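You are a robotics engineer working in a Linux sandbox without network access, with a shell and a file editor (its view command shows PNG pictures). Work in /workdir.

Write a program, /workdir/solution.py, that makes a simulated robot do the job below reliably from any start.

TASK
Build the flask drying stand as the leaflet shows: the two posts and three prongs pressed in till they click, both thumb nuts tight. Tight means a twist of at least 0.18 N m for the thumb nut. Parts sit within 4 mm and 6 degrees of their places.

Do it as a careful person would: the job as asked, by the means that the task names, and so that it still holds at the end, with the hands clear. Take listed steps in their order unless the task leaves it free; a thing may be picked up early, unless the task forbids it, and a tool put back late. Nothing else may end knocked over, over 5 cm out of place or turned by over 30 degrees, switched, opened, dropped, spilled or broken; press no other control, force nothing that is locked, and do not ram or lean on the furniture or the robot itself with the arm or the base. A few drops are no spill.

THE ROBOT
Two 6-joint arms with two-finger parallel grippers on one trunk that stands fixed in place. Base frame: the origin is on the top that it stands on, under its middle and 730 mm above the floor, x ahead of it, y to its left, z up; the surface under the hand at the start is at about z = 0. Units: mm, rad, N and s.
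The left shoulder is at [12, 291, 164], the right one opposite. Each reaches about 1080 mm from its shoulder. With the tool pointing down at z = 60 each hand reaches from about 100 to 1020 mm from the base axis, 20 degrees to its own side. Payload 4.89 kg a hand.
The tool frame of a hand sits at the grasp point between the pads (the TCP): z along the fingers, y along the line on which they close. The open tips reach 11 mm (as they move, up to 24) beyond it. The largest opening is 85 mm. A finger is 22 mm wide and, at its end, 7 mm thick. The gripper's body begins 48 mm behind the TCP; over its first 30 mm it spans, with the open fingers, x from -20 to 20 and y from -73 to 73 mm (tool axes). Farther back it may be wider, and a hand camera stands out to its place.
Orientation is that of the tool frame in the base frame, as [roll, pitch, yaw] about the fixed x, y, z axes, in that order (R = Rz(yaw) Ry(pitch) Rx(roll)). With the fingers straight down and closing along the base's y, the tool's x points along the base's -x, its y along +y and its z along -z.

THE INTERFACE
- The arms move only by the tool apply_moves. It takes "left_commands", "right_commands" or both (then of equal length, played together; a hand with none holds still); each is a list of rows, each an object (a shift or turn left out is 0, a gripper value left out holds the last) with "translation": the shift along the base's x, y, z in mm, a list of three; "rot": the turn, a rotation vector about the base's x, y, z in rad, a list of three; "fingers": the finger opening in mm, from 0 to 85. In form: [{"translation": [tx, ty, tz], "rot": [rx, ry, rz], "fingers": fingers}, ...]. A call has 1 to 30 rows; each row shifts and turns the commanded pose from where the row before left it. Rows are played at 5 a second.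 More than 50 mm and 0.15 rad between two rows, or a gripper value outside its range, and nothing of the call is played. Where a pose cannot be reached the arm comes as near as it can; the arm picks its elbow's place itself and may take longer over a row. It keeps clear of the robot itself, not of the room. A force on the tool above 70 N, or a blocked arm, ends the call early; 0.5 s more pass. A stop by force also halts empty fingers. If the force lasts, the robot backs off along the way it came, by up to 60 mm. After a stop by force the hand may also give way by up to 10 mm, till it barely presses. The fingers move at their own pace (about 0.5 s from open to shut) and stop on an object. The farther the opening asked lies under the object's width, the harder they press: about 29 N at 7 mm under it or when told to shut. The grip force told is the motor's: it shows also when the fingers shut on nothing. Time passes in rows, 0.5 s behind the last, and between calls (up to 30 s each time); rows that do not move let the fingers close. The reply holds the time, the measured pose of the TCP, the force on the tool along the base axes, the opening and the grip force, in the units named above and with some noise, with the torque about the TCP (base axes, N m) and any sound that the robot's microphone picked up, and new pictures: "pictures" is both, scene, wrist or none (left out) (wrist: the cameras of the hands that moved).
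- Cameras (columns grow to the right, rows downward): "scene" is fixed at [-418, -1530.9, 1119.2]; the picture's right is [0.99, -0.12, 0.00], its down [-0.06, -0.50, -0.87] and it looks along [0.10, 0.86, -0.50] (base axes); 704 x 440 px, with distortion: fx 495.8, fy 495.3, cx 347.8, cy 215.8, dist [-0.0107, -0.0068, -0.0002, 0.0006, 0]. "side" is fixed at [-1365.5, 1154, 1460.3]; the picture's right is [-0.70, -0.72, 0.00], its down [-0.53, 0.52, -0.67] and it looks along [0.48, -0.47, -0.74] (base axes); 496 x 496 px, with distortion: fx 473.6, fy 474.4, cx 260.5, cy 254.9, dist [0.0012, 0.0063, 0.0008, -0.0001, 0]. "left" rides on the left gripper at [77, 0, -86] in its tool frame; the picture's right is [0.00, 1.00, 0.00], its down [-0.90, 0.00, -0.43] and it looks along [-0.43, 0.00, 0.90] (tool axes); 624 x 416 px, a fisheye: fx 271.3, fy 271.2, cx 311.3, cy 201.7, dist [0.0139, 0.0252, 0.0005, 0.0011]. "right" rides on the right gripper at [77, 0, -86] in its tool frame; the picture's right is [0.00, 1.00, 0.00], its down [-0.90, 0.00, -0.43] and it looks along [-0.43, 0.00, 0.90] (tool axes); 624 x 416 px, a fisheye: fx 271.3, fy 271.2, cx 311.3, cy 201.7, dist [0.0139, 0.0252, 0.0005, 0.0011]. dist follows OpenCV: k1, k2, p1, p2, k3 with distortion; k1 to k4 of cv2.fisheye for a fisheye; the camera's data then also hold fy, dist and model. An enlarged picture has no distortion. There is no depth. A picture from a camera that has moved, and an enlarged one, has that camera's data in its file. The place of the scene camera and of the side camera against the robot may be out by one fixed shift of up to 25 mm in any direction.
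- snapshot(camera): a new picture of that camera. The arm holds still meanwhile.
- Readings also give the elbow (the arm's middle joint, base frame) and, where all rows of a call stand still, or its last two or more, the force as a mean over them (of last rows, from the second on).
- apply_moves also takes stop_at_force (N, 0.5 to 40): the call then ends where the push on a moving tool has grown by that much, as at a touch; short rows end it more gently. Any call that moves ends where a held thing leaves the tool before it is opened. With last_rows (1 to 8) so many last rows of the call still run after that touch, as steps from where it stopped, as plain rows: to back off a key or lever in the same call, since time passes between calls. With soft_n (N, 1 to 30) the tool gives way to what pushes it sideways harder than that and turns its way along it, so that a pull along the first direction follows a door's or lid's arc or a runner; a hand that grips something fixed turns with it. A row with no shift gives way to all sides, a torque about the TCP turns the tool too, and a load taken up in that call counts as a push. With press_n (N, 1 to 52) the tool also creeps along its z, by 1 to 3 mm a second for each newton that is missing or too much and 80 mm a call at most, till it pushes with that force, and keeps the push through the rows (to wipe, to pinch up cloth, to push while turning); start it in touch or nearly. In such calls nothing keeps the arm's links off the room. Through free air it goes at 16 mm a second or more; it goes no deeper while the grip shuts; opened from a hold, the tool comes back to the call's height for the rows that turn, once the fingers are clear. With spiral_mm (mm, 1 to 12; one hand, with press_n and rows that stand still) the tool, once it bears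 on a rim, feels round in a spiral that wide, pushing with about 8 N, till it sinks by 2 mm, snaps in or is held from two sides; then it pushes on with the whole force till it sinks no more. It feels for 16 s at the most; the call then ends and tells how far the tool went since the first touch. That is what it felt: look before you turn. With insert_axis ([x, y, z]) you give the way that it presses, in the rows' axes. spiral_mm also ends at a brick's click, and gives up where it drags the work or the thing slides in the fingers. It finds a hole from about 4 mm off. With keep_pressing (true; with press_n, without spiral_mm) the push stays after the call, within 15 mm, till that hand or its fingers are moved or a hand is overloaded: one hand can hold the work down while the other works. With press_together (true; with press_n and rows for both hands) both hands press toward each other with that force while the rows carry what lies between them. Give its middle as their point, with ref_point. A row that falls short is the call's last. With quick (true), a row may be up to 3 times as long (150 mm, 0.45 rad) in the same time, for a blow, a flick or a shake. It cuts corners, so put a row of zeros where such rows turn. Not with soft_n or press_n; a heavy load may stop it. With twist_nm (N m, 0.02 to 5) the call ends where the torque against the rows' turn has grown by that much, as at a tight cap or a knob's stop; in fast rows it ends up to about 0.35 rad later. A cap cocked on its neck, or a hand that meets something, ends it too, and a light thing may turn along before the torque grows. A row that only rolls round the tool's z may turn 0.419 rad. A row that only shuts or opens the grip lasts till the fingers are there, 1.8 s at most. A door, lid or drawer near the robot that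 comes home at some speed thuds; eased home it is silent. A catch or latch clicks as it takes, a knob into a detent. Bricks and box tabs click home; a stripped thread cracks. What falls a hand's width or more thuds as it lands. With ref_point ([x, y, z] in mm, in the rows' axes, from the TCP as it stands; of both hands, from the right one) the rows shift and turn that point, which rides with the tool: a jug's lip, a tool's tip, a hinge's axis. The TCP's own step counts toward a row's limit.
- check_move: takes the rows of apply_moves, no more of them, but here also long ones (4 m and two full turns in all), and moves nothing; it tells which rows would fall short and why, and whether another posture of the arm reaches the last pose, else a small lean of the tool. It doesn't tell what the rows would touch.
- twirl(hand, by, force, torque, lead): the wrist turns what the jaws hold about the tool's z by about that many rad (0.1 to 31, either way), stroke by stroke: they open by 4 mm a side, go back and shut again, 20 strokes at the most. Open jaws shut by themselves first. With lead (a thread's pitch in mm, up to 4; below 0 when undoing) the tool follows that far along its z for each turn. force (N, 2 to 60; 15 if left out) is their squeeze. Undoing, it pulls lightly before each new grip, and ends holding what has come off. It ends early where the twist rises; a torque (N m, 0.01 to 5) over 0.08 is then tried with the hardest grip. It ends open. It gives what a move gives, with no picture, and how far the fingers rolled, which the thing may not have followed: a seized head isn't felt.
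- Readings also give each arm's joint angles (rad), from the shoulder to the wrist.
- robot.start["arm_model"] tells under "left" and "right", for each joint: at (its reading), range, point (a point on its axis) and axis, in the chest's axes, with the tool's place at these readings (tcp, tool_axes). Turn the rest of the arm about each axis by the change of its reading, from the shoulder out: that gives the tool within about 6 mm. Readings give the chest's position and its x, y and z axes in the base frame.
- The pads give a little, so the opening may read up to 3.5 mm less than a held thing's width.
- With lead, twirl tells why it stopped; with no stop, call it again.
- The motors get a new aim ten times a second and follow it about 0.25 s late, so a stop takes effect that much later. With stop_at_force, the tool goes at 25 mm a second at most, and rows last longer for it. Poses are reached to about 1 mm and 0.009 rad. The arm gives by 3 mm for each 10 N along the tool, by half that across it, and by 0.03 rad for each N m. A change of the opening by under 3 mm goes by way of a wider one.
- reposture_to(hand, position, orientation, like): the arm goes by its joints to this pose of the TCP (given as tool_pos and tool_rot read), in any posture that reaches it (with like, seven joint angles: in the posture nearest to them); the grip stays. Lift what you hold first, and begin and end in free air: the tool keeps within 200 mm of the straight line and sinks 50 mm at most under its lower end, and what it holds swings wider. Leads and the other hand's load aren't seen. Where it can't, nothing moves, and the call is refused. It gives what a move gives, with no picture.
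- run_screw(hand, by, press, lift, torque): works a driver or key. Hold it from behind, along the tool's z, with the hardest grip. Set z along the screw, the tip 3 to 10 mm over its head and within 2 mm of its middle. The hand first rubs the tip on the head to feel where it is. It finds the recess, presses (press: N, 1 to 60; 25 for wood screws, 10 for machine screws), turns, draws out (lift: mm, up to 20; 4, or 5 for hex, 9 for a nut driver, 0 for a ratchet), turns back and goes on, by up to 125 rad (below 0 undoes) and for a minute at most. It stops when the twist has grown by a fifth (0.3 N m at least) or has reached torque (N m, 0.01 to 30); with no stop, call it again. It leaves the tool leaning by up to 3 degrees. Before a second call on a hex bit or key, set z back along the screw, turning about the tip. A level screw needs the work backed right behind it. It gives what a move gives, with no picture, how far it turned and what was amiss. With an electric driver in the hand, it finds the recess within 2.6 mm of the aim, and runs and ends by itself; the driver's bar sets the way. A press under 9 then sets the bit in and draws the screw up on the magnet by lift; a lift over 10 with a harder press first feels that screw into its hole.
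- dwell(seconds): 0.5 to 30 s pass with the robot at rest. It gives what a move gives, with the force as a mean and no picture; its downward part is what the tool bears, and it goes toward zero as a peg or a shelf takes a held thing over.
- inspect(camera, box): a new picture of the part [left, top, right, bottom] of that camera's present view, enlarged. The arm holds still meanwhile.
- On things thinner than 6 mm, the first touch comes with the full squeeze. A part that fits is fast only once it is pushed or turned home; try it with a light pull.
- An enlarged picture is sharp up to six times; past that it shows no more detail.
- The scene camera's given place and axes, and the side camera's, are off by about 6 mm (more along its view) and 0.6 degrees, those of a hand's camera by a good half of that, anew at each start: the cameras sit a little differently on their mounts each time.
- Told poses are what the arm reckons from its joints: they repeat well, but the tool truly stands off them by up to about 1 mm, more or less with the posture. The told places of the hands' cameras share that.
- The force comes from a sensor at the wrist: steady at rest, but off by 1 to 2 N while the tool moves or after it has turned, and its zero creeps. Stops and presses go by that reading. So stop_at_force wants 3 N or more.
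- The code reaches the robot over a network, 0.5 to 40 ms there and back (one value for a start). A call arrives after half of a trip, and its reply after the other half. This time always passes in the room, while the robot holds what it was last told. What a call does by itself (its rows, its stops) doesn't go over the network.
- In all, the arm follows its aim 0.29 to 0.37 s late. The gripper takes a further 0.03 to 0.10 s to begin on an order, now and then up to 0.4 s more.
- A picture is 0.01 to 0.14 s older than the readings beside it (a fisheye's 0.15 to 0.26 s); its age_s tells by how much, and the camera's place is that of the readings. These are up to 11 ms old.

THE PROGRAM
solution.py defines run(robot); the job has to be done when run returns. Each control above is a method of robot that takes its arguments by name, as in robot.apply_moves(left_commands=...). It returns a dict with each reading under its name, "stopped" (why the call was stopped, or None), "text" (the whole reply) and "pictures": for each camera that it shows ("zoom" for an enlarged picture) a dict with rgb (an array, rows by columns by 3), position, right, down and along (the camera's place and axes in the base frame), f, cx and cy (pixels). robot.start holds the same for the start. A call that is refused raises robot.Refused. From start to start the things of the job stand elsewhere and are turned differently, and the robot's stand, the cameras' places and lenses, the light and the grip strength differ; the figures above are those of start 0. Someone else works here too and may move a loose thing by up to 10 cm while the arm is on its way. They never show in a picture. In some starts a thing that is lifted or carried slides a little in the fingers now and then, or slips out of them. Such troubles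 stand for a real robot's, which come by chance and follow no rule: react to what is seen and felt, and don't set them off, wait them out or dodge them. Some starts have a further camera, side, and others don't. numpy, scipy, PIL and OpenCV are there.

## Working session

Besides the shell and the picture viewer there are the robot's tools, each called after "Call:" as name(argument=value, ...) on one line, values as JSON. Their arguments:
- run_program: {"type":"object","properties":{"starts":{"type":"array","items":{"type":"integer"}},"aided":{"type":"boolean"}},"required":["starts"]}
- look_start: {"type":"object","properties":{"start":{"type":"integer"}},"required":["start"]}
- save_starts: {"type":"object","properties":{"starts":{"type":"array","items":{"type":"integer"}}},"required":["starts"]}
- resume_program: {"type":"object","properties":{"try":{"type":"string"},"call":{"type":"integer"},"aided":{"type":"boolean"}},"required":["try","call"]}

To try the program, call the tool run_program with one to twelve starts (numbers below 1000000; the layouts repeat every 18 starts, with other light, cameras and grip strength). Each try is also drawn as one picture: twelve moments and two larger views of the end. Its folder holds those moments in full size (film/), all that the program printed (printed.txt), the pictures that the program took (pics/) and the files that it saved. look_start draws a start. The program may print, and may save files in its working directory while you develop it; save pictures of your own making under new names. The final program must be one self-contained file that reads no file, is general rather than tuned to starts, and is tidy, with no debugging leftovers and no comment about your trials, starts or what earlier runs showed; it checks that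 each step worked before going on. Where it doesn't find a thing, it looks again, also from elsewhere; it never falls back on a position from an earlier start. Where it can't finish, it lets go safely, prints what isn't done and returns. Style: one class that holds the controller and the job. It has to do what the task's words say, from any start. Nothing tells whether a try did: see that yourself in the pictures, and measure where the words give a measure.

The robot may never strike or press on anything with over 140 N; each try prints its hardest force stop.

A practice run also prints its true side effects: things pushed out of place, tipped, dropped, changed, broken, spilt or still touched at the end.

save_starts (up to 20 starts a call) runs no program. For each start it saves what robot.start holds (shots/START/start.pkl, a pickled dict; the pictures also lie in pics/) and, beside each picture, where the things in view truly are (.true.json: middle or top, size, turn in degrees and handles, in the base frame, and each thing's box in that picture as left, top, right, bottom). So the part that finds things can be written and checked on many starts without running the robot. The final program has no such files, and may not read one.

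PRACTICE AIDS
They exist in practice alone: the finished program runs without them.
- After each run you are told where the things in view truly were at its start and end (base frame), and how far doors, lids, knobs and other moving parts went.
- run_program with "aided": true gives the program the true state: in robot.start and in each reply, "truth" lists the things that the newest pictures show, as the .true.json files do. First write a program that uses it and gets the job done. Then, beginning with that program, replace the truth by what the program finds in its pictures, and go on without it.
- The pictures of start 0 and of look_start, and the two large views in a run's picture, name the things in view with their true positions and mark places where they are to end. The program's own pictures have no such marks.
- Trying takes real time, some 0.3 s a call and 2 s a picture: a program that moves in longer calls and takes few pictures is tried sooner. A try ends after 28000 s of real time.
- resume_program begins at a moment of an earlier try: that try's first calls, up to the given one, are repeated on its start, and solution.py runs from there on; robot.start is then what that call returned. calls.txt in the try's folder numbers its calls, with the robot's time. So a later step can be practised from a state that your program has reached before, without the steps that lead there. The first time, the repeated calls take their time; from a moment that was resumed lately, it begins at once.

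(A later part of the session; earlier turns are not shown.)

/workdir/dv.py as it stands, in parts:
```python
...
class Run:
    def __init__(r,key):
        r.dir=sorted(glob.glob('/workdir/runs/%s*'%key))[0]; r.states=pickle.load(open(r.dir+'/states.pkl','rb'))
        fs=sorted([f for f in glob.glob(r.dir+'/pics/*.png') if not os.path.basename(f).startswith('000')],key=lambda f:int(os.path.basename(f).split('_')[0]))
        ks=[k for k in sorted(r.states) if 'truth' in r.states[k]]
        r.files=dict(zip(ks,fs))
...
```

View /workdir/v/end.png

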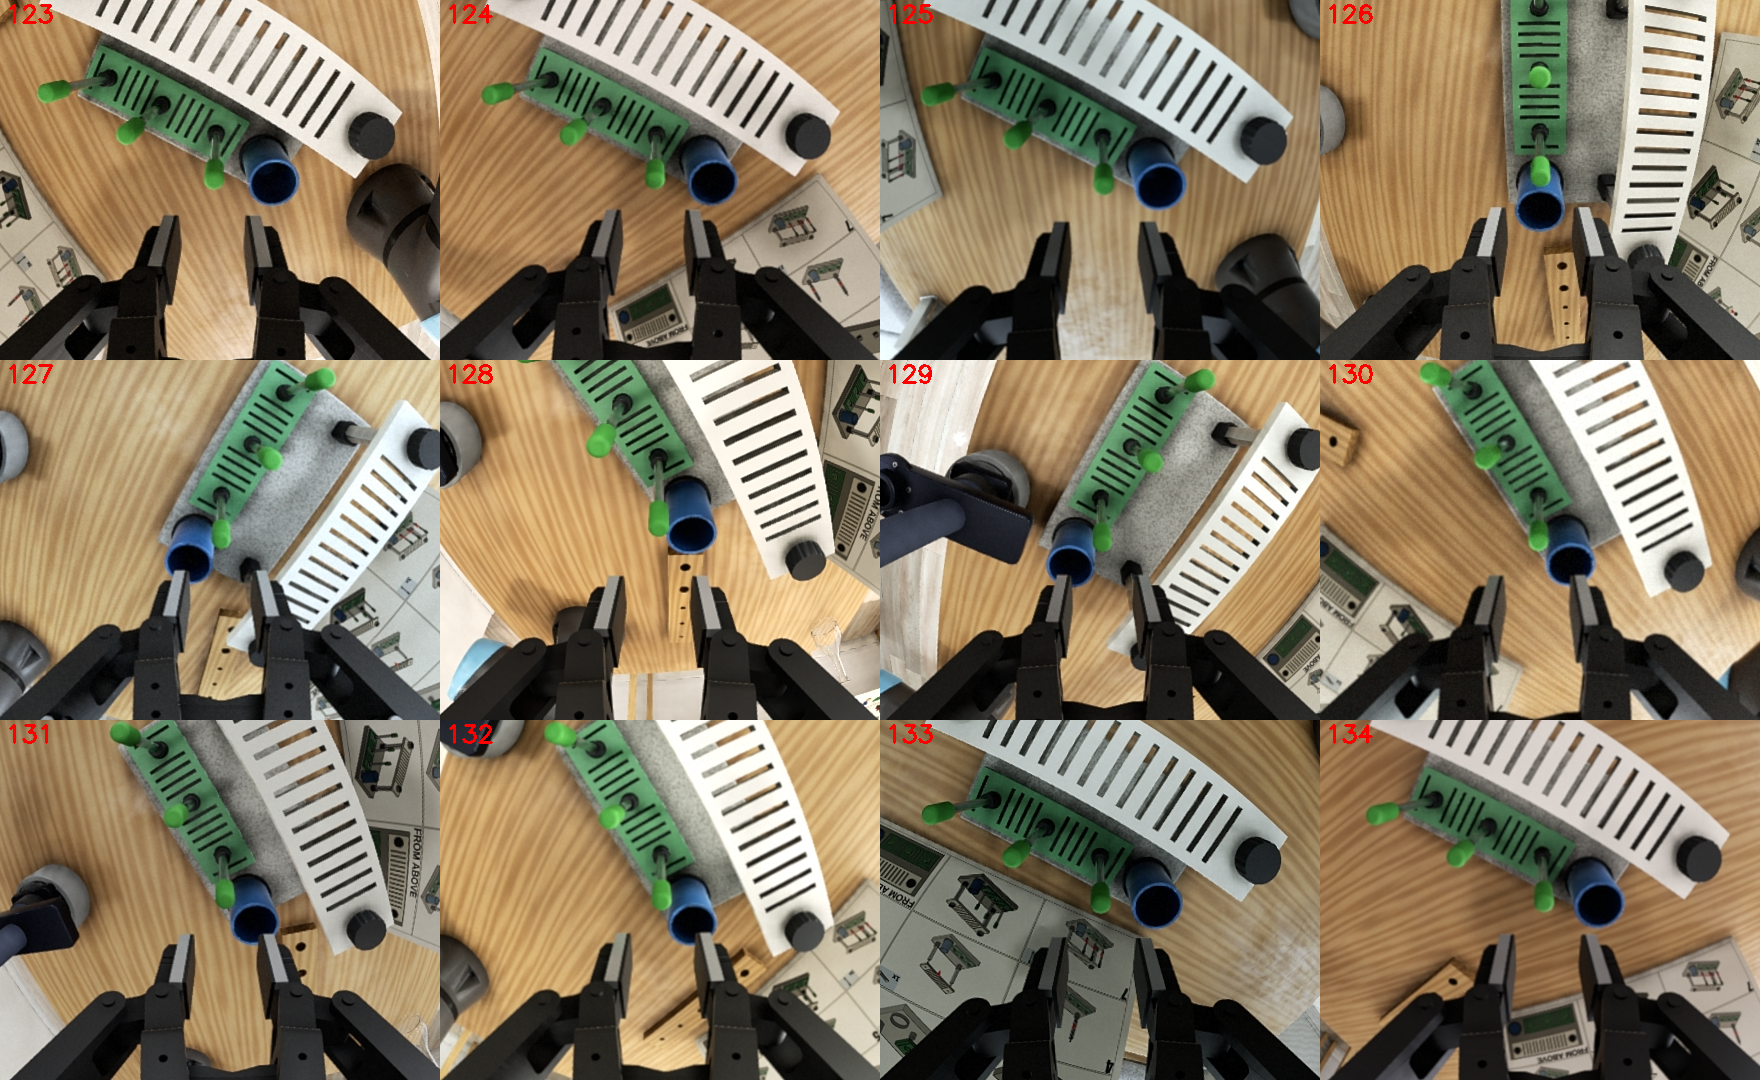

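View /workdir/runs/028_start134/film.png

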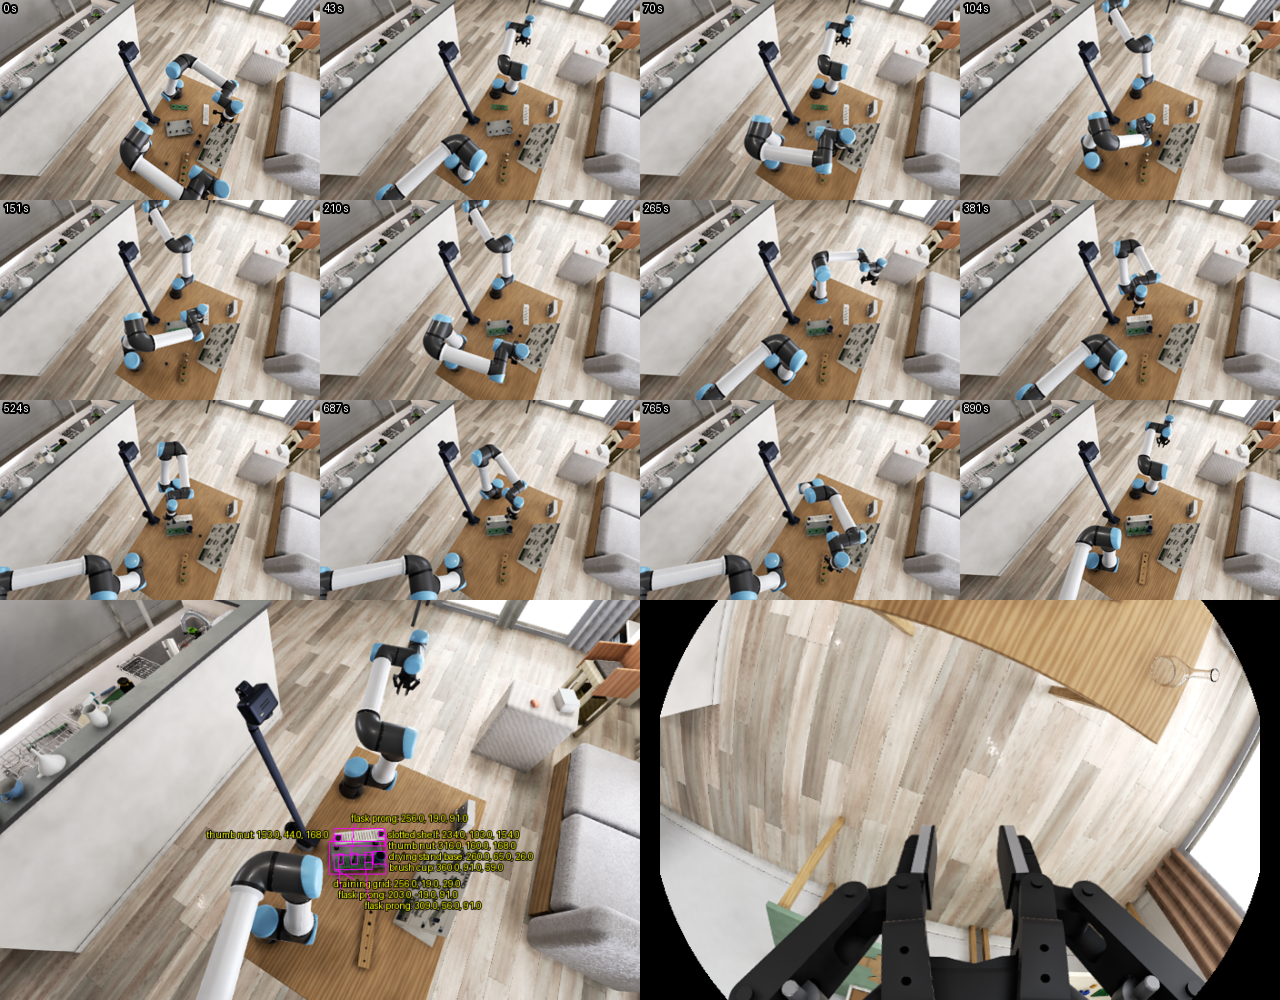

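Call:
run_program(starts=[135,136,137,138,139,140,141,142,143,144,145,146])

```text
start 135: the program ran to its end; ended at 819 s after 496 calls; force stops 0; side effects: none; picture: runs/029_start135/film.png
truly, at the start (base frame, mm): drying stand base middle [336.0, 147.0, 26.0], turned -112.0 degrees; draining grid middle [284.0, 428.0, 5.0], turned -119.0 degrees; slotted shelf middle [85.0, 220.0, 5.0], turned -94.0 degrees; brush cup middle [143.0, 36.0, 35.0], turned -159.0 degrees; flask prong middle [342.0, -191.0, 70.0], turned -71.0 degrees; flask prong middle [358.0, -238.0, 70.0], turned -71.0 degrees; flask prong middle [374.0, -285.0, 70.0], turned -71.0 degrees; square post middle [310.0, -96.0, 78.0], turned -71.0 degrees; thumb nut middle [121.0, -224.0, 9.0], turned 55.0 degrees; square post middle [326.0, -143.0, 78.0], turned -71.0 degrees; thumb nut middle [505.0, -91.0, 9.0], turned 9.0 degrees; drying stand leaflet middle [591.0, 159.0, 133.0], turned -90.0 degrees; bud vase middle [630.0, -380.0, 75.0], turned -90.0 degrees; peg holder middle [342.0, -191.0, 9.0], turned -71.0 degrees
truly, at the end (base frame, mm): drying stand base middle [336.0, 147.0, 26.0], turned -112.0 degrees; draining grid middle [314.0, 188.0, 29.0], turned -112.0 degrees; slotted shelf middle [377.0, 130.0, 154.0], turned -112.0 degrees; brush cup middle [266.0, 71.0, 59.0], turned 179.0 degrees; flask prong middle [338.0, 248.0, 91.0], turned 67.0 degrees; flask prong middle [314.0, 188.0, 91.0], turned 67.0 degrees; flask prong middle [289.0, 128.0, 91.0], turned -83.0 degrees; square post middle [415.0, 222.0, 97.0], turned -114.0 degrees; thumb nut middle [339.0, 37.0, 168.0], turned 26.0 degrees; square post middle [339.0, 37.0, 97.0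], turned -113.0 degrees; thumb nut middle [415.0, 222.0, 168.0], turned 13.0 degrees
The stand is built.

start 136: the program ran to its end; ended at 869 s after 474 calls; force stops 0; side effects: none; picture: runs/029_start136/film.png
truly, at the start (base frame, mm): drying stand base middle [352.0, 126.0, 26.0], turned -94.0 degrees; draining grid middle [125.0, 248.0, 5.0], turned -28.0 degrees; slotted shelf middle [454.0, 431.0, 5.0], turned -90.0 degrees; brush cup middle [600.0, -308.0, 35.0], turned 3.0 degrees; flask prong middle [370.0, -233.0, 70.0], turned -109.0 degrees; flask prong middle [353.0, -281.0, 70.0], turned -109.0 degrees; flask prong middle [337.0, -328.0, 70.0], turned -109.0 degrees; square post middle [402.0, -139.0, 78.0], turned -109.0 degrees; thumb nut middle [193.0, -404.0, 9.0], turned -15.0 degrees; square post middle [386.0, -186.0, 78.0], turned -109.0 degrees; thumb nut middle [180.0, -288.0, 9.0], turned 138.0 degrees; drying stand leaflet middle [585.0, 35.0, 133.0], turned -82.0 degrees; bud vase middle [680.0, -430.0, 75.0], turned -90.0 degrees; peg holder middle [370.0, -233.0, 9.0], turned -109.0 degrees
truly, at the end (base frame, mm): drying stand base middle [353.0, 125.0, 26.0], turned -95.0 degrees; draining grid middle [320.0, 159.0, 29.0], turned -95.0 degrees; slotted shelf middle [398.0, 122.0, 154.0], turned -94.0 degrees; brush cup middle [310.0, 32.0, 59.0], turned -2.0 degrees; flask prong middle [325.0, 223.0, 91.0], turned 55.0 degrees; flask prong middle [320.0, 158.0, 91.0], turned 55.0 degrees; flask prong middle [314.0, 93.0, 91.0], turned -95.0 degrees; square post middle [406.0, 222.0, 97.0], turned -95.0 degrees; thumb nut middle [406.0, 222.0, 168.0], turned -80.0 degrees; square post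 middle [390.0, 22.0, 97.0], turned -95.0 degrees; thumb nut middle [390.0, 22.0, 168.0], turned -168.0 degrees
The stand is built.

start 137: the program ran to its end; ended at 859 s after 510 calls; force stops 0; side effects: none; picture: runs/029_start137/film.png
truly, at the start (base frame, mm): drying stand base middle [272.0, -92.0, 26.0], turned 128.0 degrees; draining grid middle [88.0, 185.0, 5.0], turned 43.0 degrees; slotted shelf middle [368.0, 228.0, 5.0], turned -153.0 degrees; brush cup middle [460.0, -579.0, 35.0], turned -159.0 degrees; flask prong middle [305.0, -447.0, 70.0], turned -109.0 degrees; flask prong middle [289.0, -494.0, 70.0], turned -109.0 degrees; flask prong middle [273.0, -542.0, 70.0], turned -109.0 degrees; square post middle [337.0, -352.0, 78.0], turned -109.0 degrees; thumb nut middle [191.0, -362.0, 9.0], turned -75.0 degrees; square post middle [321.0, -400.0, 78.0], turned -109.0 degrees; thumb nut middle [70.0, -198.0, 9.0], turned -80.0 degrees; drying stand leaflet middle [566.0, -191.0, 133.0], turned -80.0 degrees
truly, at the end (base frame, mm): drying stand base middle [272.0, -92.0, 26.0], turned 127.0 degrees; draining grid middle [319.0, -94.0, 29.0], turned -53.0 degrees; slotted shelf middle [236.0, -119.0, 154.0], turned 127.0 degrees; brush cup middle [241.0, 6.0, 59.0], turned -31.0 degrees; flask prong middle [358.0, -145.0, 91.0], turned -83.0 degrees; flask prong middle [319.0, -94.0, 91.0], turned -53.0 degrees; flask prong middle [279.0, -42.0, 91.0], turned 7.0 degrees; square post middle [296.0, -198.0, 97.0], turned -53.0 degrees; thumb nut middle [296.0, -198.0, 168.0], turned 15.0 degrees; square post middle [175.0, -39.0, 97.0], turned 126.0 degrees; thumb nut middle [175.0, -39.0, 168.0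], turned -127.0 degrees
The stand is built.

start 138: the program ran to its end; ended at 1173 s after 643 calls; force stops 0; side effects: none; picture: runs/029_start138/film.png
truly, at the start (base frame, mm): drying stand base middle [213.0, 85.0, 26.0], turned -89.0 degrees; draining grid middle [-58.0, 257.0, 5.0], turned 126.0 degrees; slotted shelf middle [262.0, 364.0, 5.0], turned -60.0 degrees; brush cup middle [-30.0, -294.0, 35.0], turned -8.0 degrees; flask prong middle [295.0, -192.0, 70.0], turned -101.0 degrees; flask prong middle [286.0, -241.0, 70.0], turned -101.0 degrees; flask prong middle [276.0, -290.0, 70.0], turned -101.0 degrees; square post middle [314.0, -94.0, 78.0], turned -101.0 degrees; thumb nut middle [161.0, -288.0, 9.0], turned 23.0 degrees; square post middle [304.0, -143.0, 78.0], turned -101.0 degrees; bud vase middle [530.0, -380.0, 75.0], turned -90.0 degrees; drying stand leaflet middle [503.0, 144.0, 133.0], turned -89.0 degrees; peg holder middle [295.0, -192.0, 9.0], turned -101.0 degrees; paper napkins middle [520.0, 560.0, 66.0], turned -78.0 degrees
truly, at the end (base frame, mm): drying stand base middle [213.0, 86.0, 26.0], turned -89.0 degrees; draining grid middle [177.0, 116.0, 29.0], turned 91.0 degrees; slotted shelf middle [258.0, 87.0, 154.0], turned -89.0 degrees; brush cup middle [178.0, -12.0, 59.0], turned 24.0 degrees; flask prong middle [176.0, 180.0, 91.0], turned -30.0 degrees; flask prong middle [177.0, 115.0, 91.0], turned -149.0 degrees; flask prong middle [178.0, 50.0, 91.0], turned -90.0 degrees; square post middle [257.0, 187.0, 97.0], turned -89.0 degrees; thumb nut middle [257.0, 187.0, 168.0], turned 130.0 degrees; square post middle [260.0, -13.0, 97.0], turned -91.0 degrees; thumb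 nut middle [260.0, -13.0, 168.0], turned -168.0 degrees; paper napkins middle [520.0, 560.0, 66.0], turned -78.0 degrees
Setback: a move ended early: stopped in row 5 (right hand): the held thing left the tool; the commanded pose is now the measured one
The stand is built.

start 139: the program ran to its end; ended at 747 s after 445 calls; force stops 0; side effects: none; picture: runs/029_start139/film.png
truly, at the start (base frame, mm): drying stand base middle [386.0, 80.0, 26.0], turned -116.0 degrees; draining grid middle [146.0, 205.0, 5.0], turned -52.0 degrees; slotted shelf middle [459.0, 363.0, 5.0], turned -89.0 degrees; brush cup middle [507.0, -125.0, 35.0], turned 13.0 degrees; flask prong middle [413.0, -240.0, 70.0], turned -92.0 degrees; flask prong middle [411.0, -290.0, 70.0], turned -92.0 degrees; flask prong middle [409.0, -340.0, 70.0], turned -92.0 degrees; square post middle [416.0, -140.0, 78.0], turned -92.0 degrees; thumb nut middle [323.0, -372.0, 9.0], turned -14.0 degrees; square post middle [415.0, -190.0, 78.0], turned -92.0 degrees; thumb nut middle [222.0, -93.0, 9.0], turned -156.0 degrees; drying stand leaflet middle [653.0, 109.0, 133.0], turned -90.0 degrees; bud vase middle [680.0, -430.0, 75.0], turned -90.0 degrees; peg holder middle [413.0, -240.0, 9.0], turned -92.0 degrees; paper napkins middle [670.0, 510.0, 66.0], turned -78.0 degrees; napkin holder middle [670.0, 510.0, 47.0], turned -78.0 degrees
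truly, at the end (base frame, mm): drying stand base middle [384.0, 79.0, 26.0], turned -117.0 degrees; draining grid middle [366.0, 123.0, 29.0], turned -117.0 degrees; slotted shelf middle [425.0, 59.0, 154.0], turned -117.0 degrees; brush cup middle [309.0, 8.0, 59.0], turned 47.0 degrees; flask prong middle [395.0, 180.0, 91.0], turned -27.0 degrees; flask prong middle [366.0, 122.0, 91.0], turned 63.0 degrees; flask prong middle [336.0, 64.0, 91.0], turned -56.0 degrees; square post middle [469.0, 149.0, 97.0], turned -116.0 degrees; thumb nut middle [469.0, 149.0, 168.0], turned 34.0 degrees; square post middle [380.0, -30.0, 97.0], turned -118.0 degrees; thumb nut middle [380.0, -30.0, 168.0], turned 47.0 degrees
The stand is built.

start 140: the program ran to its end; ended at 778 s after 468 calls; force stops 0; side effects: none; picture: runs/029_start140/film.png
truly, at the start (base frame, mm): drying stand base middle [305.0, 68.0, 26.0], turned -97.0 degrees; draining grid middle [180.0, 336.0, 5.0], turned -101.0 degrees; slotted shelf middle [408.0, 386.0, 5.0], turned -90.0 degrees; brush cup middle [555.0, -180.0, 35.0], turned -169.0 degrees; flask prong middle [409.0, -270.0, 70.0], turned -95.0 degrees; flask prong middle [404.0, -319.0, 70.0], turned -95.0 degrees; flask prong middle [400.0, -369.0, 70.0], turned -95.0 degrees; square post middle [418.0, -170.0, 78.0], turned -95.0 degrees; thumb nut middle [222.0, -285.0, 9.0], turned -43.0 degrees; square post middle [413.0, -220.0, 78.0], turned -95.0 degrees; thumb nut middle [297.0, -237.0, 9.0], turned 178.0 degrees; drying stand leaflet middle [583.0, 125.0, 133.0], turned -82.0 degrees; bud vase middle [680.0, -430.0, 75.0], turned -90.0 degrees; peg holder middle [409.0, -270.0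, 9.0], turned -95.0 degrees; paper napkins middle [670.0, 510.0, 66.0], turned -78.0 degrees
truly, at the end (base frame, mm): drying stand base middle [305.0, 69.0, 26.0], turned -97.0 degrees; draining grid middle [273.0, 102.0, 29.0], turned -97.0 degrees; slotted shelf middle [350.0, 64.0, 154.0], turned -97.0 degrees; brush cup middle [258.0, -23.0, 59.0], turned -178.0 degrees; flask prong middle [281.0, 167.0, 91.0], turned 53.0 degrees; flask prong middle [273.0, 103.0, 91.0], turned 53.0 degrees; flask prong middle [265.0, 38.0, 91.0], turned 143.0 degrees; square post middle [362.0, 163.0, 97.0], turned -97.0 degrees; thumb nut middle [362.0, 163.0, 168.0], turned 32.0 degrees; square post middle [338.0, -36.0, 97.0], turned -98.0 degrees; thumb nut middle [338.0, -36.0, 168.0], turned 133.0 degrees
The stand is built.

start 141: the program ran to its end; ended at 792 s after 476 calls; force stops 0; side effects: none; picture: runs/029_start141/film.png
truly, at the start (base frame, mm): drying stand base middle [251.0, 156.0, 26.0], turned 127.0 degrees; draining grid middle [205.0, 520.0, 5.0], turned -159.0 degrees; slotted shelf middle [380.0, 499.0, 5.0], turned 93.0 degrees; brush cup middle [464.0, 149.0, 35.0], turned -55.0 degrees; flask prong middle [445.0, -176.0, 70.0], turned -90.0 degrees; flask prong middle [445.0, -226.0, 70.0], turned -90.0 degrees; flask prong middle [446.0, -276.0, 70.0], turned -90.0 degrees; square post middle [444.0, -76.0, 78.0], turned -90.0 degrees; thumb nut middle [212.0, -201.0, 9.0], turned -39.0 degrees; square post middle [445.0, -126.0, 78.0], turned -90.0 degrees; thumb nut middle [348.0, -220.0, 9.0], turned 100.0 degrees; drying stand leaflet middle [635.0, 165.0, 133.0], turned -89.0 degrees; peg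 holder middle [445.0, -176.0, 9.0], turned -90.0 degrees; bud vase middle [680.0, -330.0, 75.0], turned -90.0 degrees
truly, at the end (base frame, mm): drying stand base middle [251.0, 156.0, 26.0], turned 127.0 degrees; draining grid middle [298.0, 153.0, 29.0], turned 127.0 degrees; slotted shelf middle [215.0, 128.0, 154.0], turned -53.0 degrees; brush cup middle [222.0, 255.0, 59.0], turned -47.0 degrees; flask prong middle [337.0, 101.0, 91.0], turned -83.0 degrees; flask prong middle [298.0, 153.0, 91.0], turned -54.0 degrees; flask prong middle [259.0, 205.0, 91.0], turned 6.0 degrees; square post middle [275.0, 49.0, 97.0], turned -55.0 degrees; thumb nut middle [275.0, 49.0, 168.0], turned -99.0 degrees; square post middle [155.0, 209.0, 97.0], turned 126.0 degrees; thumb nut middle [155.0, 209.0, 168.0], turned 6.0 degrees; drying stand leaflet middle [635.0, 165.0, 133.0], turned -89.0 degrees
The stand is built.

start 142: the program ran to its end; ended at 776 s after 461 calls; force stops 0; side effects: none; picture: runs/029_start142/film.png
truly, at the start (base frame, mm): drying stand base middle [283.0, 16.0, 26.0], turned 18.0 degrees; draining grid middle [205.0, 238.0, 5.0], turned 144.0 degrees; slotted shelf middle [478.0, 291.0, 5.0], turned -115.0 degrees; brush cup middle [133.0, -149.0, 35.0], turned 8.0 degrees; flask prong middle [425.0, -358.0, 70.0], turned -84.0 degrees; flask prong middle [431.0, -408.0, 70.0], turned -84.0 degrees; flask prong middle [436.0, -458.0, 70.0], turned -84.0 degrees; square post middle [415.0, -259.0, 78.0], turned -84.0 degrees; thumb nut middle [433.0, -126.0, 9.0], turned 180.0 degrees; square post middle [420.0, -309.0, 78.0], turned -84.0 degrees; thumb nut middle [230.0, -162.0, 9.0], turned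 -5.0 degrees; drying stand leaflet middle [611.0, -93.0, 133.0], turned -93.0 degrees; peg holder middle [425.0, -358.0, 9.0], turned -84.0 degrees; bud vase middle [680.0, -530.0, 75.0], turned -90.0 degrees
truly, at the end (base frame, mm): drying stand base middle [283.0, 17.0, 26.0], turned 17.0 degrees; draining grid middle [266.0, -25.0, 29.0], turned -163.0 degrees; slotted shelf middle [270.0, 60.0, 154.0], turned -163.0 degrees; brush cup middle [386.0, 11.0, 59.0], turned 53.0 degrees; flask prong middle [203.0, -45.0, 91.0], turned -76.0 degrees; flask prong middle [265.0, -26.0, 91.0], turned -74.0 degrees; flask prong middle [327.0, -7.0, 91.0], turned -16.0 degrees; square post middle [175.0, 31.0, 97.0], turned -163.0 degrees; thumb nut middle [366.0, 90.0, 168.0], turned 158.0 degrees; square post middle [366.0, 90.0, 97.0], turned 15.0 degrees; thumb nut middle [175.0, 31.0, 168.0], turned -47.0 degrees
The stand is built.

start 143: the program ran to its end; ended at 798 s after 478 calls; force stops 0; side effects: none; picture: runs/029_start143/film.png
truly, at the start (base frame, mm): drying stand base middle [306.0, 105.0, 26.0], turned 144.0 degrees; draining grid middle [269.0, 381.0, 5.0], turned 33.0 degrees; slotted shelf middle [530.0, 322.0, 5.0], turned 15.0 degrees; brush cup middle [304.0, -294.0, 35.0], turned -73.0 degrees; flask prong middle [452.0, -225.0, 70.0], turned -98.0 degrees; flask prong middle [445.0, -275.0, 70.0], turned -98.0 degrees; flask prong middle [438.0, -324.0, 70.0], turned -98.0 degrees; square post middle [465.0, -126.0, 78.0], turned -98.0 degrees; thumb nut middle [310.0, -83.0, 9.0], turned -94.0 degrees; square post middle [459.0, -176.0, 78.0], turned -98.0 degrees; thumb nut middle [281.0, -197.0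, 9.0], turned 9.0 degrees; bud vase middle [680.0, -430.0, 75.0], turned -90.0 degrees; drying stand leaflet middle [634.0, 8.0, 133.0], turned -89.0 degrees; peg holder middle [452.0, -225.0, 9.0], turned -98.0 degrees; paper napkins middle [670.0, 510.0, 66.0], turned -78.0 degrees; napkin holder middle [670.0, 510.0, 47.0], turned -78.0 degrees
truly, at the end (base frame, mm): drying stand base middle [306.0, 106.0, 26.0], turned 144.0 degrees; draining grid middle [351.0, 117.0, 29.0], turned -36.0 degrees; slotted shelf middle [281.0, 69.0, 154.0], turned -36.0 degrees; brush cup middle [250.0, 191.0, 59.0], turned 102.0 degrees; flask prong middle [404.0, 79.0, 91.0], turned -66.0 degrees; flask prong middle [352.0, 117.0, 91.0], turned -66.0 degrees; flask prong middle [299.0, 155.0, 91.0], turned 24.0 degrees; square post middle [361.0, 10.0, 97.0], turned -36.0 degrees; thumb nut middle [361.0, 10.0, 168.0], turned -135.0 degrees; square post middle [199.0, 128.0, 97.0], turned -37.0 degrees; thumb nut middle [199.0, 128.0, 168.0], turned -4.0 degrees
The stand is built.

start 144: the program ran to its end; ended at 759 s after 454 calls; force stops 0; side effects: none; picture: runs/029_start144/film.png
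truly, at the start (base frame, mm): drying stand base middle [350.0, 52.0, 26.0], turned -82.0 degrees; draining grid middle [181.0, 263.0, 5.0], turned -87.0 degrees; slotted shelf middle [514.0, 389.0, 5.0], turned -123.0 degrees; brush cup middle [263.0, -163.0, 35.0], turned -110.0 degrees; flask prong middle [400.0, -283.0, 70.0], turned -77.0 degrees; flask prong middle [412.0, -332.0, 70.0], turned -77.0 degrees; flask prong middle [423.0, -381.0, 70.0], turned -77.0 degrees; square post middle [378.0, -186.0, 78.0], turned -77.0 degrees; thumb nut middle [289.0, -237.0, 9.0], turned -122.0 degrees; square post middle [389.0, -235.0, 78.0], turned -77.0 degrees; thumb nut middle [561.0, -334.0, 9.0], turned 146.0 degrees; bud vase middle [680.0, -430.0, 75.0], turned -90.0 degrees; drying stand leaflet middle [625.0, -36.0, 133.0], turned -90.0 degrees; peg holder middle [400.0, -283.0, 9.0], turned -77.0 degrees
truly, at the end (base frame, mm): drying stand base middle [350.0, 51.0, 26.0], turned -82.0 degrees; draining grid middle [310.0, 77.0, 29.0], turned -82.0 degrees; slotted shelf middle [394.0, 56.0, 154.0], turned -83.0 degrees; brush cup middle [328.0, -50.0, 59.0], turned -103.0 degrees; flask prong middle [302.0, 140.0, 91.0], turned 7.0 degrees; flask prong middle [310.0, 76.0, 91.0], turned 97.0 degrees; flask prong middle [319.0, 12.0, 91.0], turned -83.0 degrees; square post middle [381.0, 156.0, 97.0], turned -82.0 degrees; thumb nut middle [408.0, -42.0, 168.0], turned -159.0 degrees; square post middle [408.0, -42.0, 97.0], turned -84.0 degrees; thumb nut middle [381.0, 156.0, 168.0], turned -157.0 degrees
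The stand is built.

start 145: the program ran to its end; ended at 929 s after 548 calls; force stops 0; side effects: none; picture: runs/029_start145/film.png
truly, at the start (base frame, mm): drying stand base middle [353.0, 95.0, 26.0], turned -95.0 degrees; draining grid middle [132.0, 229.0, 5.0], turned -97.0 degrees; slotted shelf middle [419.0, 437.0, 5.0], turned 49.0 degrees; brush cup middle [356.0, -412.0, 35.0], turned 150.0 degrees; flask prong middle [447.0, -221.0, 70.0], turned -76.0 degrees; flask prong middle [460.0, -270.0, 70.0], turned -76.0 degrees; flask prong middle [472.0, -318.0, 70.0], turned -76.0 degrees; square post middle [423.0, -124.0, 78.0], turned -76.0 degrees; thumb nut middle [165.0, -242.0, 9.0], turned 44.0 degrees; square post middle [435.0, -173.0, 78.0], turned -76.0 degrees; thumb nut middle [243.0, -107.0, 9.0], turned -88.0 degrees; peg holder middle [447.0, -221.0, 9.0], turned -76.0 degrees; drying stand leaflet middle [637.0, -6.0, 133.0], turned -89.0 degrees; bud vase middle [680.0, -430.0, 75.0], turned -90.0 degrees
truly, at the end (base frame, mm): drying stand base middle [353.0, 94.0, 26.0], turned -95.0 degrees; draining grid middle [319.0, 128.0, 29.0], turned -95.0 degrees; slotted shelf middle [397.0, 91.0, 154.0], turned -95.0 degrees; brush cup middle [308.0, 1.0, 59.0], turned 168.0 degrees; flask prong middle [325.0, 192.0, 91.0], turned -5.0 degrees; flask prong middle [319.0, 127.0, 91.0], turned 84.0 degrees; flask prong middle [313.0, 63.0, 91.0], turned -36.0 degrees; square post middle [407.0, 190.0, 97.0], turned -96.0 degrees; thumb nut middle [407.0, 190.0, 168.0], turned 139.0 degrees; square post middle [388.0, -9.0, 97.0], turned -96.0 degrees; thumb nut middle [388.0, -10.0, 168.0], turned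 -98.0 degrees
The stand is built.

start 146: the program ran to its end; ended at 803 s after 475 calls; force stops 0; side effects: none; picture: runs/029_start146/film.png
truly, at the start (base frame, mm): drying stand base middle [279.0, -29.0, 26.0], turned -68.0 degrees; draining grid middle [103.0, 235.0, 5.0], turned 98.0 degrees; slotted shelf middle [366.0, 257.0, 5.0], turned -103.0 degrees; brush cup middle [63.0, -189.0, 35.0], turned 87.0 degrees; flask prong middle [257.0, -352.0, 70.0], turned -97.0 degrees; flask prong middle [250.0, -402.0, 70.0], turned -97.0 degrees; flask prong middle [244.0, -451.0, 70.0], turned -97.0 degrees; square post middle [269.0, -253.0, 78.0], turned -97.0 degrees; thumb nut middle [85.0, 31.0, 9.0], turned -146.0 degrees; square post middle [263.0, -302.0, 78.0], turned -97.0 degrees; thumb nut middle [410.0, -270.0, 9.0], turned -18.0 degrees; drying stand leaflet middle [550.0, -32.0, 133.0], turned -91.0 degrees; bud vase middle [580.0, -530.0, 75.0], turned -90.0 degrees
truly, at the end (base frame, mm): drying stand base middle [278.0, -30.0, 26.0], turned -69.0 degrees; draining grid middle [234.0, -14.0, 29.0], turned 111.0 degrees; slotted shelf middle [320.0, -13.0, 154.0], turned -69.0 degrees; brush cup middle [280.0, -133.0, 59.0], turned 78.0 degrees; flask prong middle [210.0, 46.0, 91.0], turned 22.0 degrees; flask prong middle [234.0, -15.0, 91.0], turned -38.0 degrees; flask prong middle [258.0, -75.0, 91.0], turned -8.0 degrees; square post middle [284.0, 80.0, 97.0], turned -70.0 degrees; thumb nut middle [357.0, -106.0, 168.0], turned 145.0 degrees; square post middle [357.0, -106.0, 97.0], turned -69.0 degrees; thumb nut middle [284.0, 80.0, 168.0], turned -4.0 degrees
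The stand is built.
```

```bash
cd /workdir; cmp solution.py runs/029_start135/solution.py && echo same; python3 - <<'EOF'
import re
s=open('/tmp/chk.py').read()
new='''D={
135:((336,147,-112),(314,188,29,-112),(377,130,154,-112),(266,71,59),[(338,248,91),(314,188,91),(289,128,91)],[(415,222,97,-114),(339,37,97,-113)],[(339,37,168),(415,222,168)]),
136:((353,125,-95),(320,159,29,-95),(398,122,154,-94),(310,32,59),[(325,223,91),(320,158,91),(314,93,91)],[(406,222,97,-95),(390,22,97,-95)],[(406,222,168),(390,22,168)]),
137:((272,-92,127),(319,-94,29,-53),(236,-119,154,127),(241,6,59),[(358,-145,91),(319,-94,91),(279,-42,91)],[(296,-198,97,-53),(175,-39,97,126)],[(296,-198,168),(175,-39,168)]),
138:((213,86,-89),(177,116,29,91),(258,87,154,-89),(178,-12,59),[(176,180,91),(177,115,91),(178,50,91)],[(257,187,97,-89),(260,-13,97,-91)],[(257,187,168),(260,-13,168)]),
139:((384,79,-117),(366,123,29,-117),(425,59,154,-117),(309,8,59),[(395,180,91),(366,122,91),(336,64,91)],[(469,149,97,-116),(380,-30,97,-118)],[(469,149,168),(380,-30,168)]),
140:((305,69,-97),(273,102,29,-97),(350,64,154,-97),(258,-23,59),[(281,167,91),(273,103,91),(265,38,91)],[(362,163,97,-97),(338,-36,97,-98)],[(362,163,168),(338,-36,168)]),
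141:((251,156,127),(298,153,29,127),(215,128,154,-53),(222,255,59),[(337,101,91),(298,153,91),(259,205,91)],[(275,49,97,-55),(155,209,97,126)],[(275,49,168),(155,209,168)]),
142:((283,17,17),(266,-25,29,-163),(270,60,154,-163),(386,11,59),[(203,-45,91),(265,-26,91),(327,-7,91)],[(175,31,97,-163),(366,90,97,15)],[(366,90,168),(175,31,168)]),
143:((306,106,144),(351,117,29,-36),(281,69,154,-36),(250,191,59),[(404,79,91),(352,117,91),(299,155,91)],[(361,10,97,-36),(199,128,97,-37)],[(361,10,168),(199,128,168)]),
144:((350,51,-82),(310,77,29,-82),(394,56,154,-83),(328,-50,59),[(302,140,91),(310,76,91),(319,12,91)],[(381,156,97,-82),(408,-42,97,-84)],[(408,-42,168),(381,156,168)]),
145:((353,94,-95),(319,128,29,-95),(397,91,154,-95),(308,1,59),[(325,192,91),(319,127,91),(313,63,91)],[(407,190,97,-96),(388,-9,97,-96)],[(407,190,168),(388,-10,168)]),
146:((278,-30,-69),(234,-14,29,111),(320,-13,154,-69),(280,-133,59),[(210,46,91),(234,-15,91),(258,-75,91)],[(284,80,97,-70),(357,-106,97,-69)],[(357,-106,168),(284,80,168)])}
'''
exec(s[:s.index('D={')]+new+s[s.index('S=['):])
import cv2,glob,os,numpy as np
ims=[]
for d in sorted(glob.glob('/workdir/runs/029_*')):
    fs=sorted(glob.glob(d+'/pics/*.png'),key=lambda f:int(os.path.basename(f).split('_')[0]))
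    f=[f for f in fs if 'zoom' not in f][-1]; im=cv2.imread(f)[:416,:624][0:360,92:532].copy(); cv2.putText(im,d[-3:],(5,22),0,0.8,(0,0,255),2); ims.append(im)
cv2.imwrite('/workdir/v/end.png',np.vstack([np.hstack(ims[i:i+4]) for i in range(0,12,4)]))
EOF
grep -n "#" solution.py | grep -v -- "-----" | cut -c1-140; grep -n -i "start [0-9]\|trial\|debug\|todo\|run 0" solution.py
```

```text
same
135 worst 1.3 mm, 2 deg
136 worst 1.4 mm, 1 deg
137 worst 1.8 mm, 1 deg
138 worst 0.8 mm, 2 deg
139 worst 1.4 mm, 1 deg
140 worst 1.2 mm, 1 deg
141 worst 0.9 mm, 2 deg
142 worst 1.7 mm, 2 deg
143 worst 1.7 mm, 1 deg
144 worst 1.4 mm, 2 deg
145 worst 1.3 mm, 1 deg
146 worst 1.7 mm, 1 deg
204:#
205:# Each kind has its origin under its middle, z up as it stands in the finished stand.
206:# blocks: its bulk. turns: its symmetry about z. width, spots: where the pads take it.
207:# lead_in: how far above its seat it meets the stand. push: the force that seats it.
208:# held: its outlines as seen in the hand. looks: how it shows from above when it stands
209:# upright, lies on its side (its -x upward) or stands on its head.
378:THREAD = 6.4                            # height above the shelf at which a nut meets its thread
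379:STROKE = 2.6                            # longest roll of the wrist in one stroke
380:TIGHT, TWIST_AIM = 0.21, 0.3            # N m: what a nut must have borne, and what is aimed at
381:ATTEMPTS, SEARCHES = 14, 3              # goes at one step, and how many of them may be searches in vain
382:SHIFT_STEP, TURN_STEP = 1.05, 0.0087    # the least steps that the arm makes
383:OPENING, NARROW_OPENING = 18.0, 8.0     # how much wider than a part the fingers open
387:TRAVEL_FLOOR = 195.0                    # hand and load travel above this height
```

View /workdir/v/end.png

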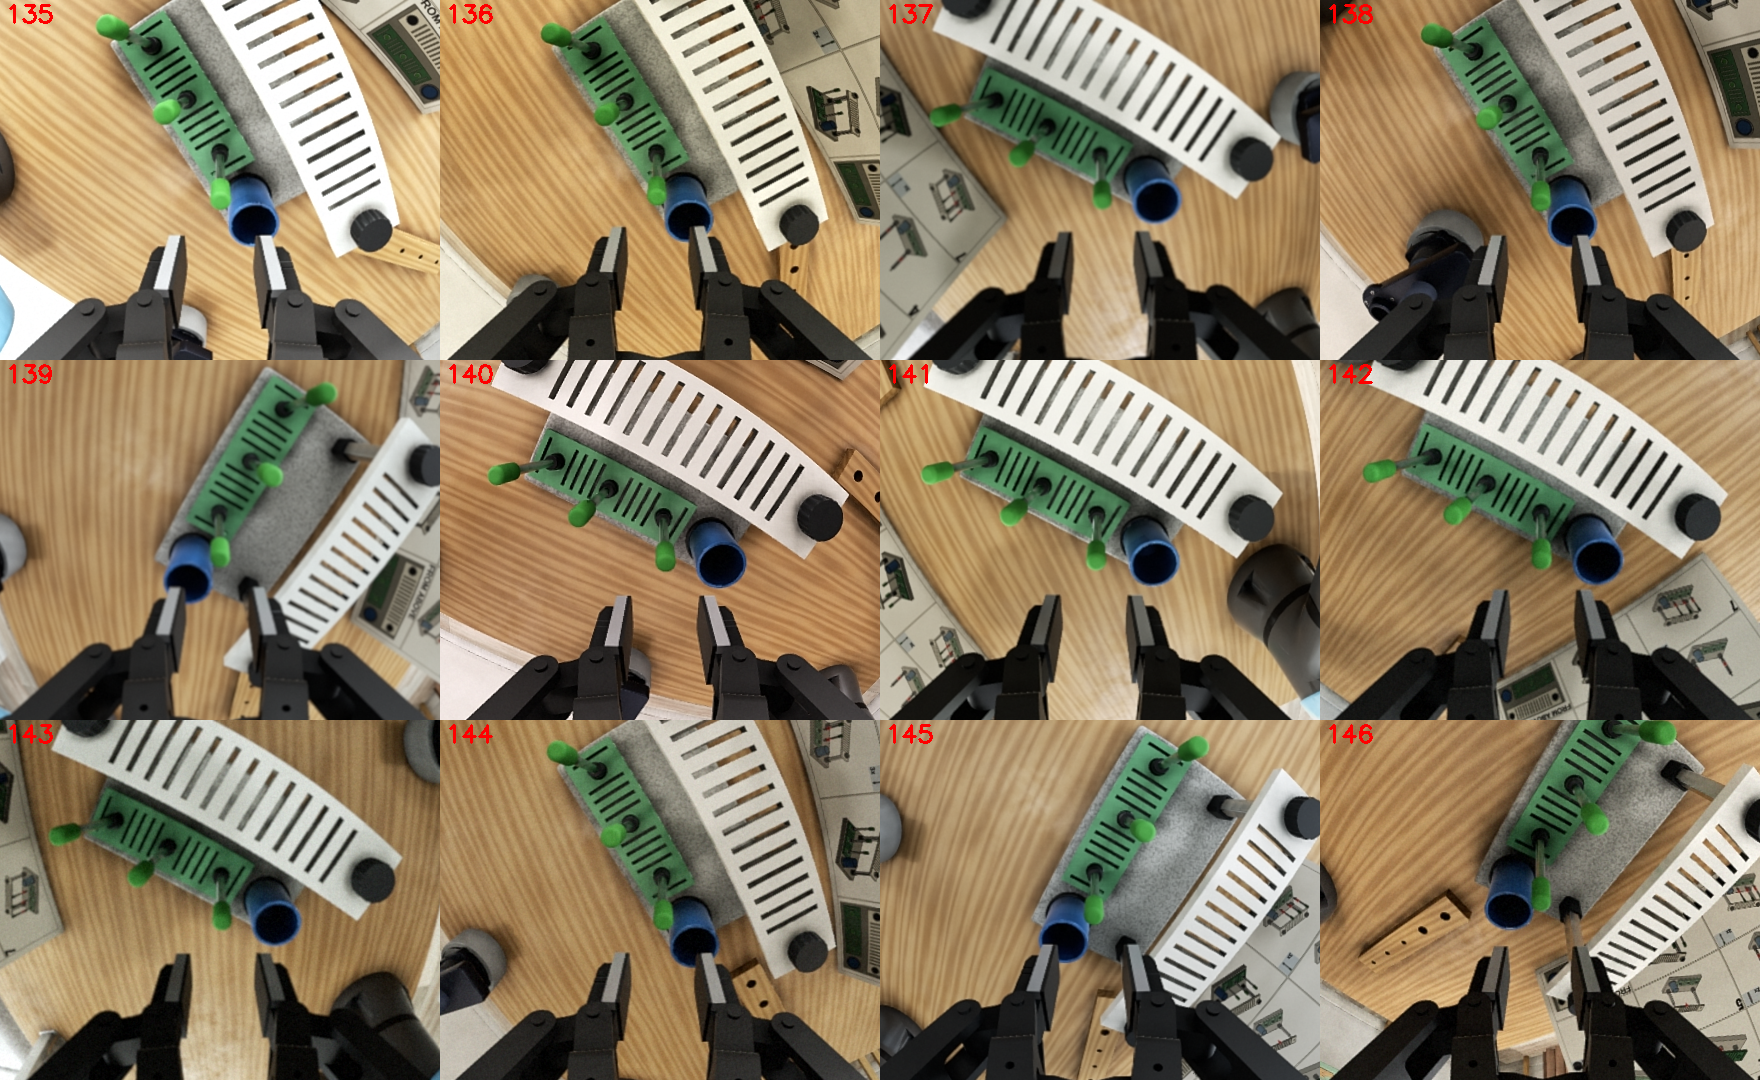

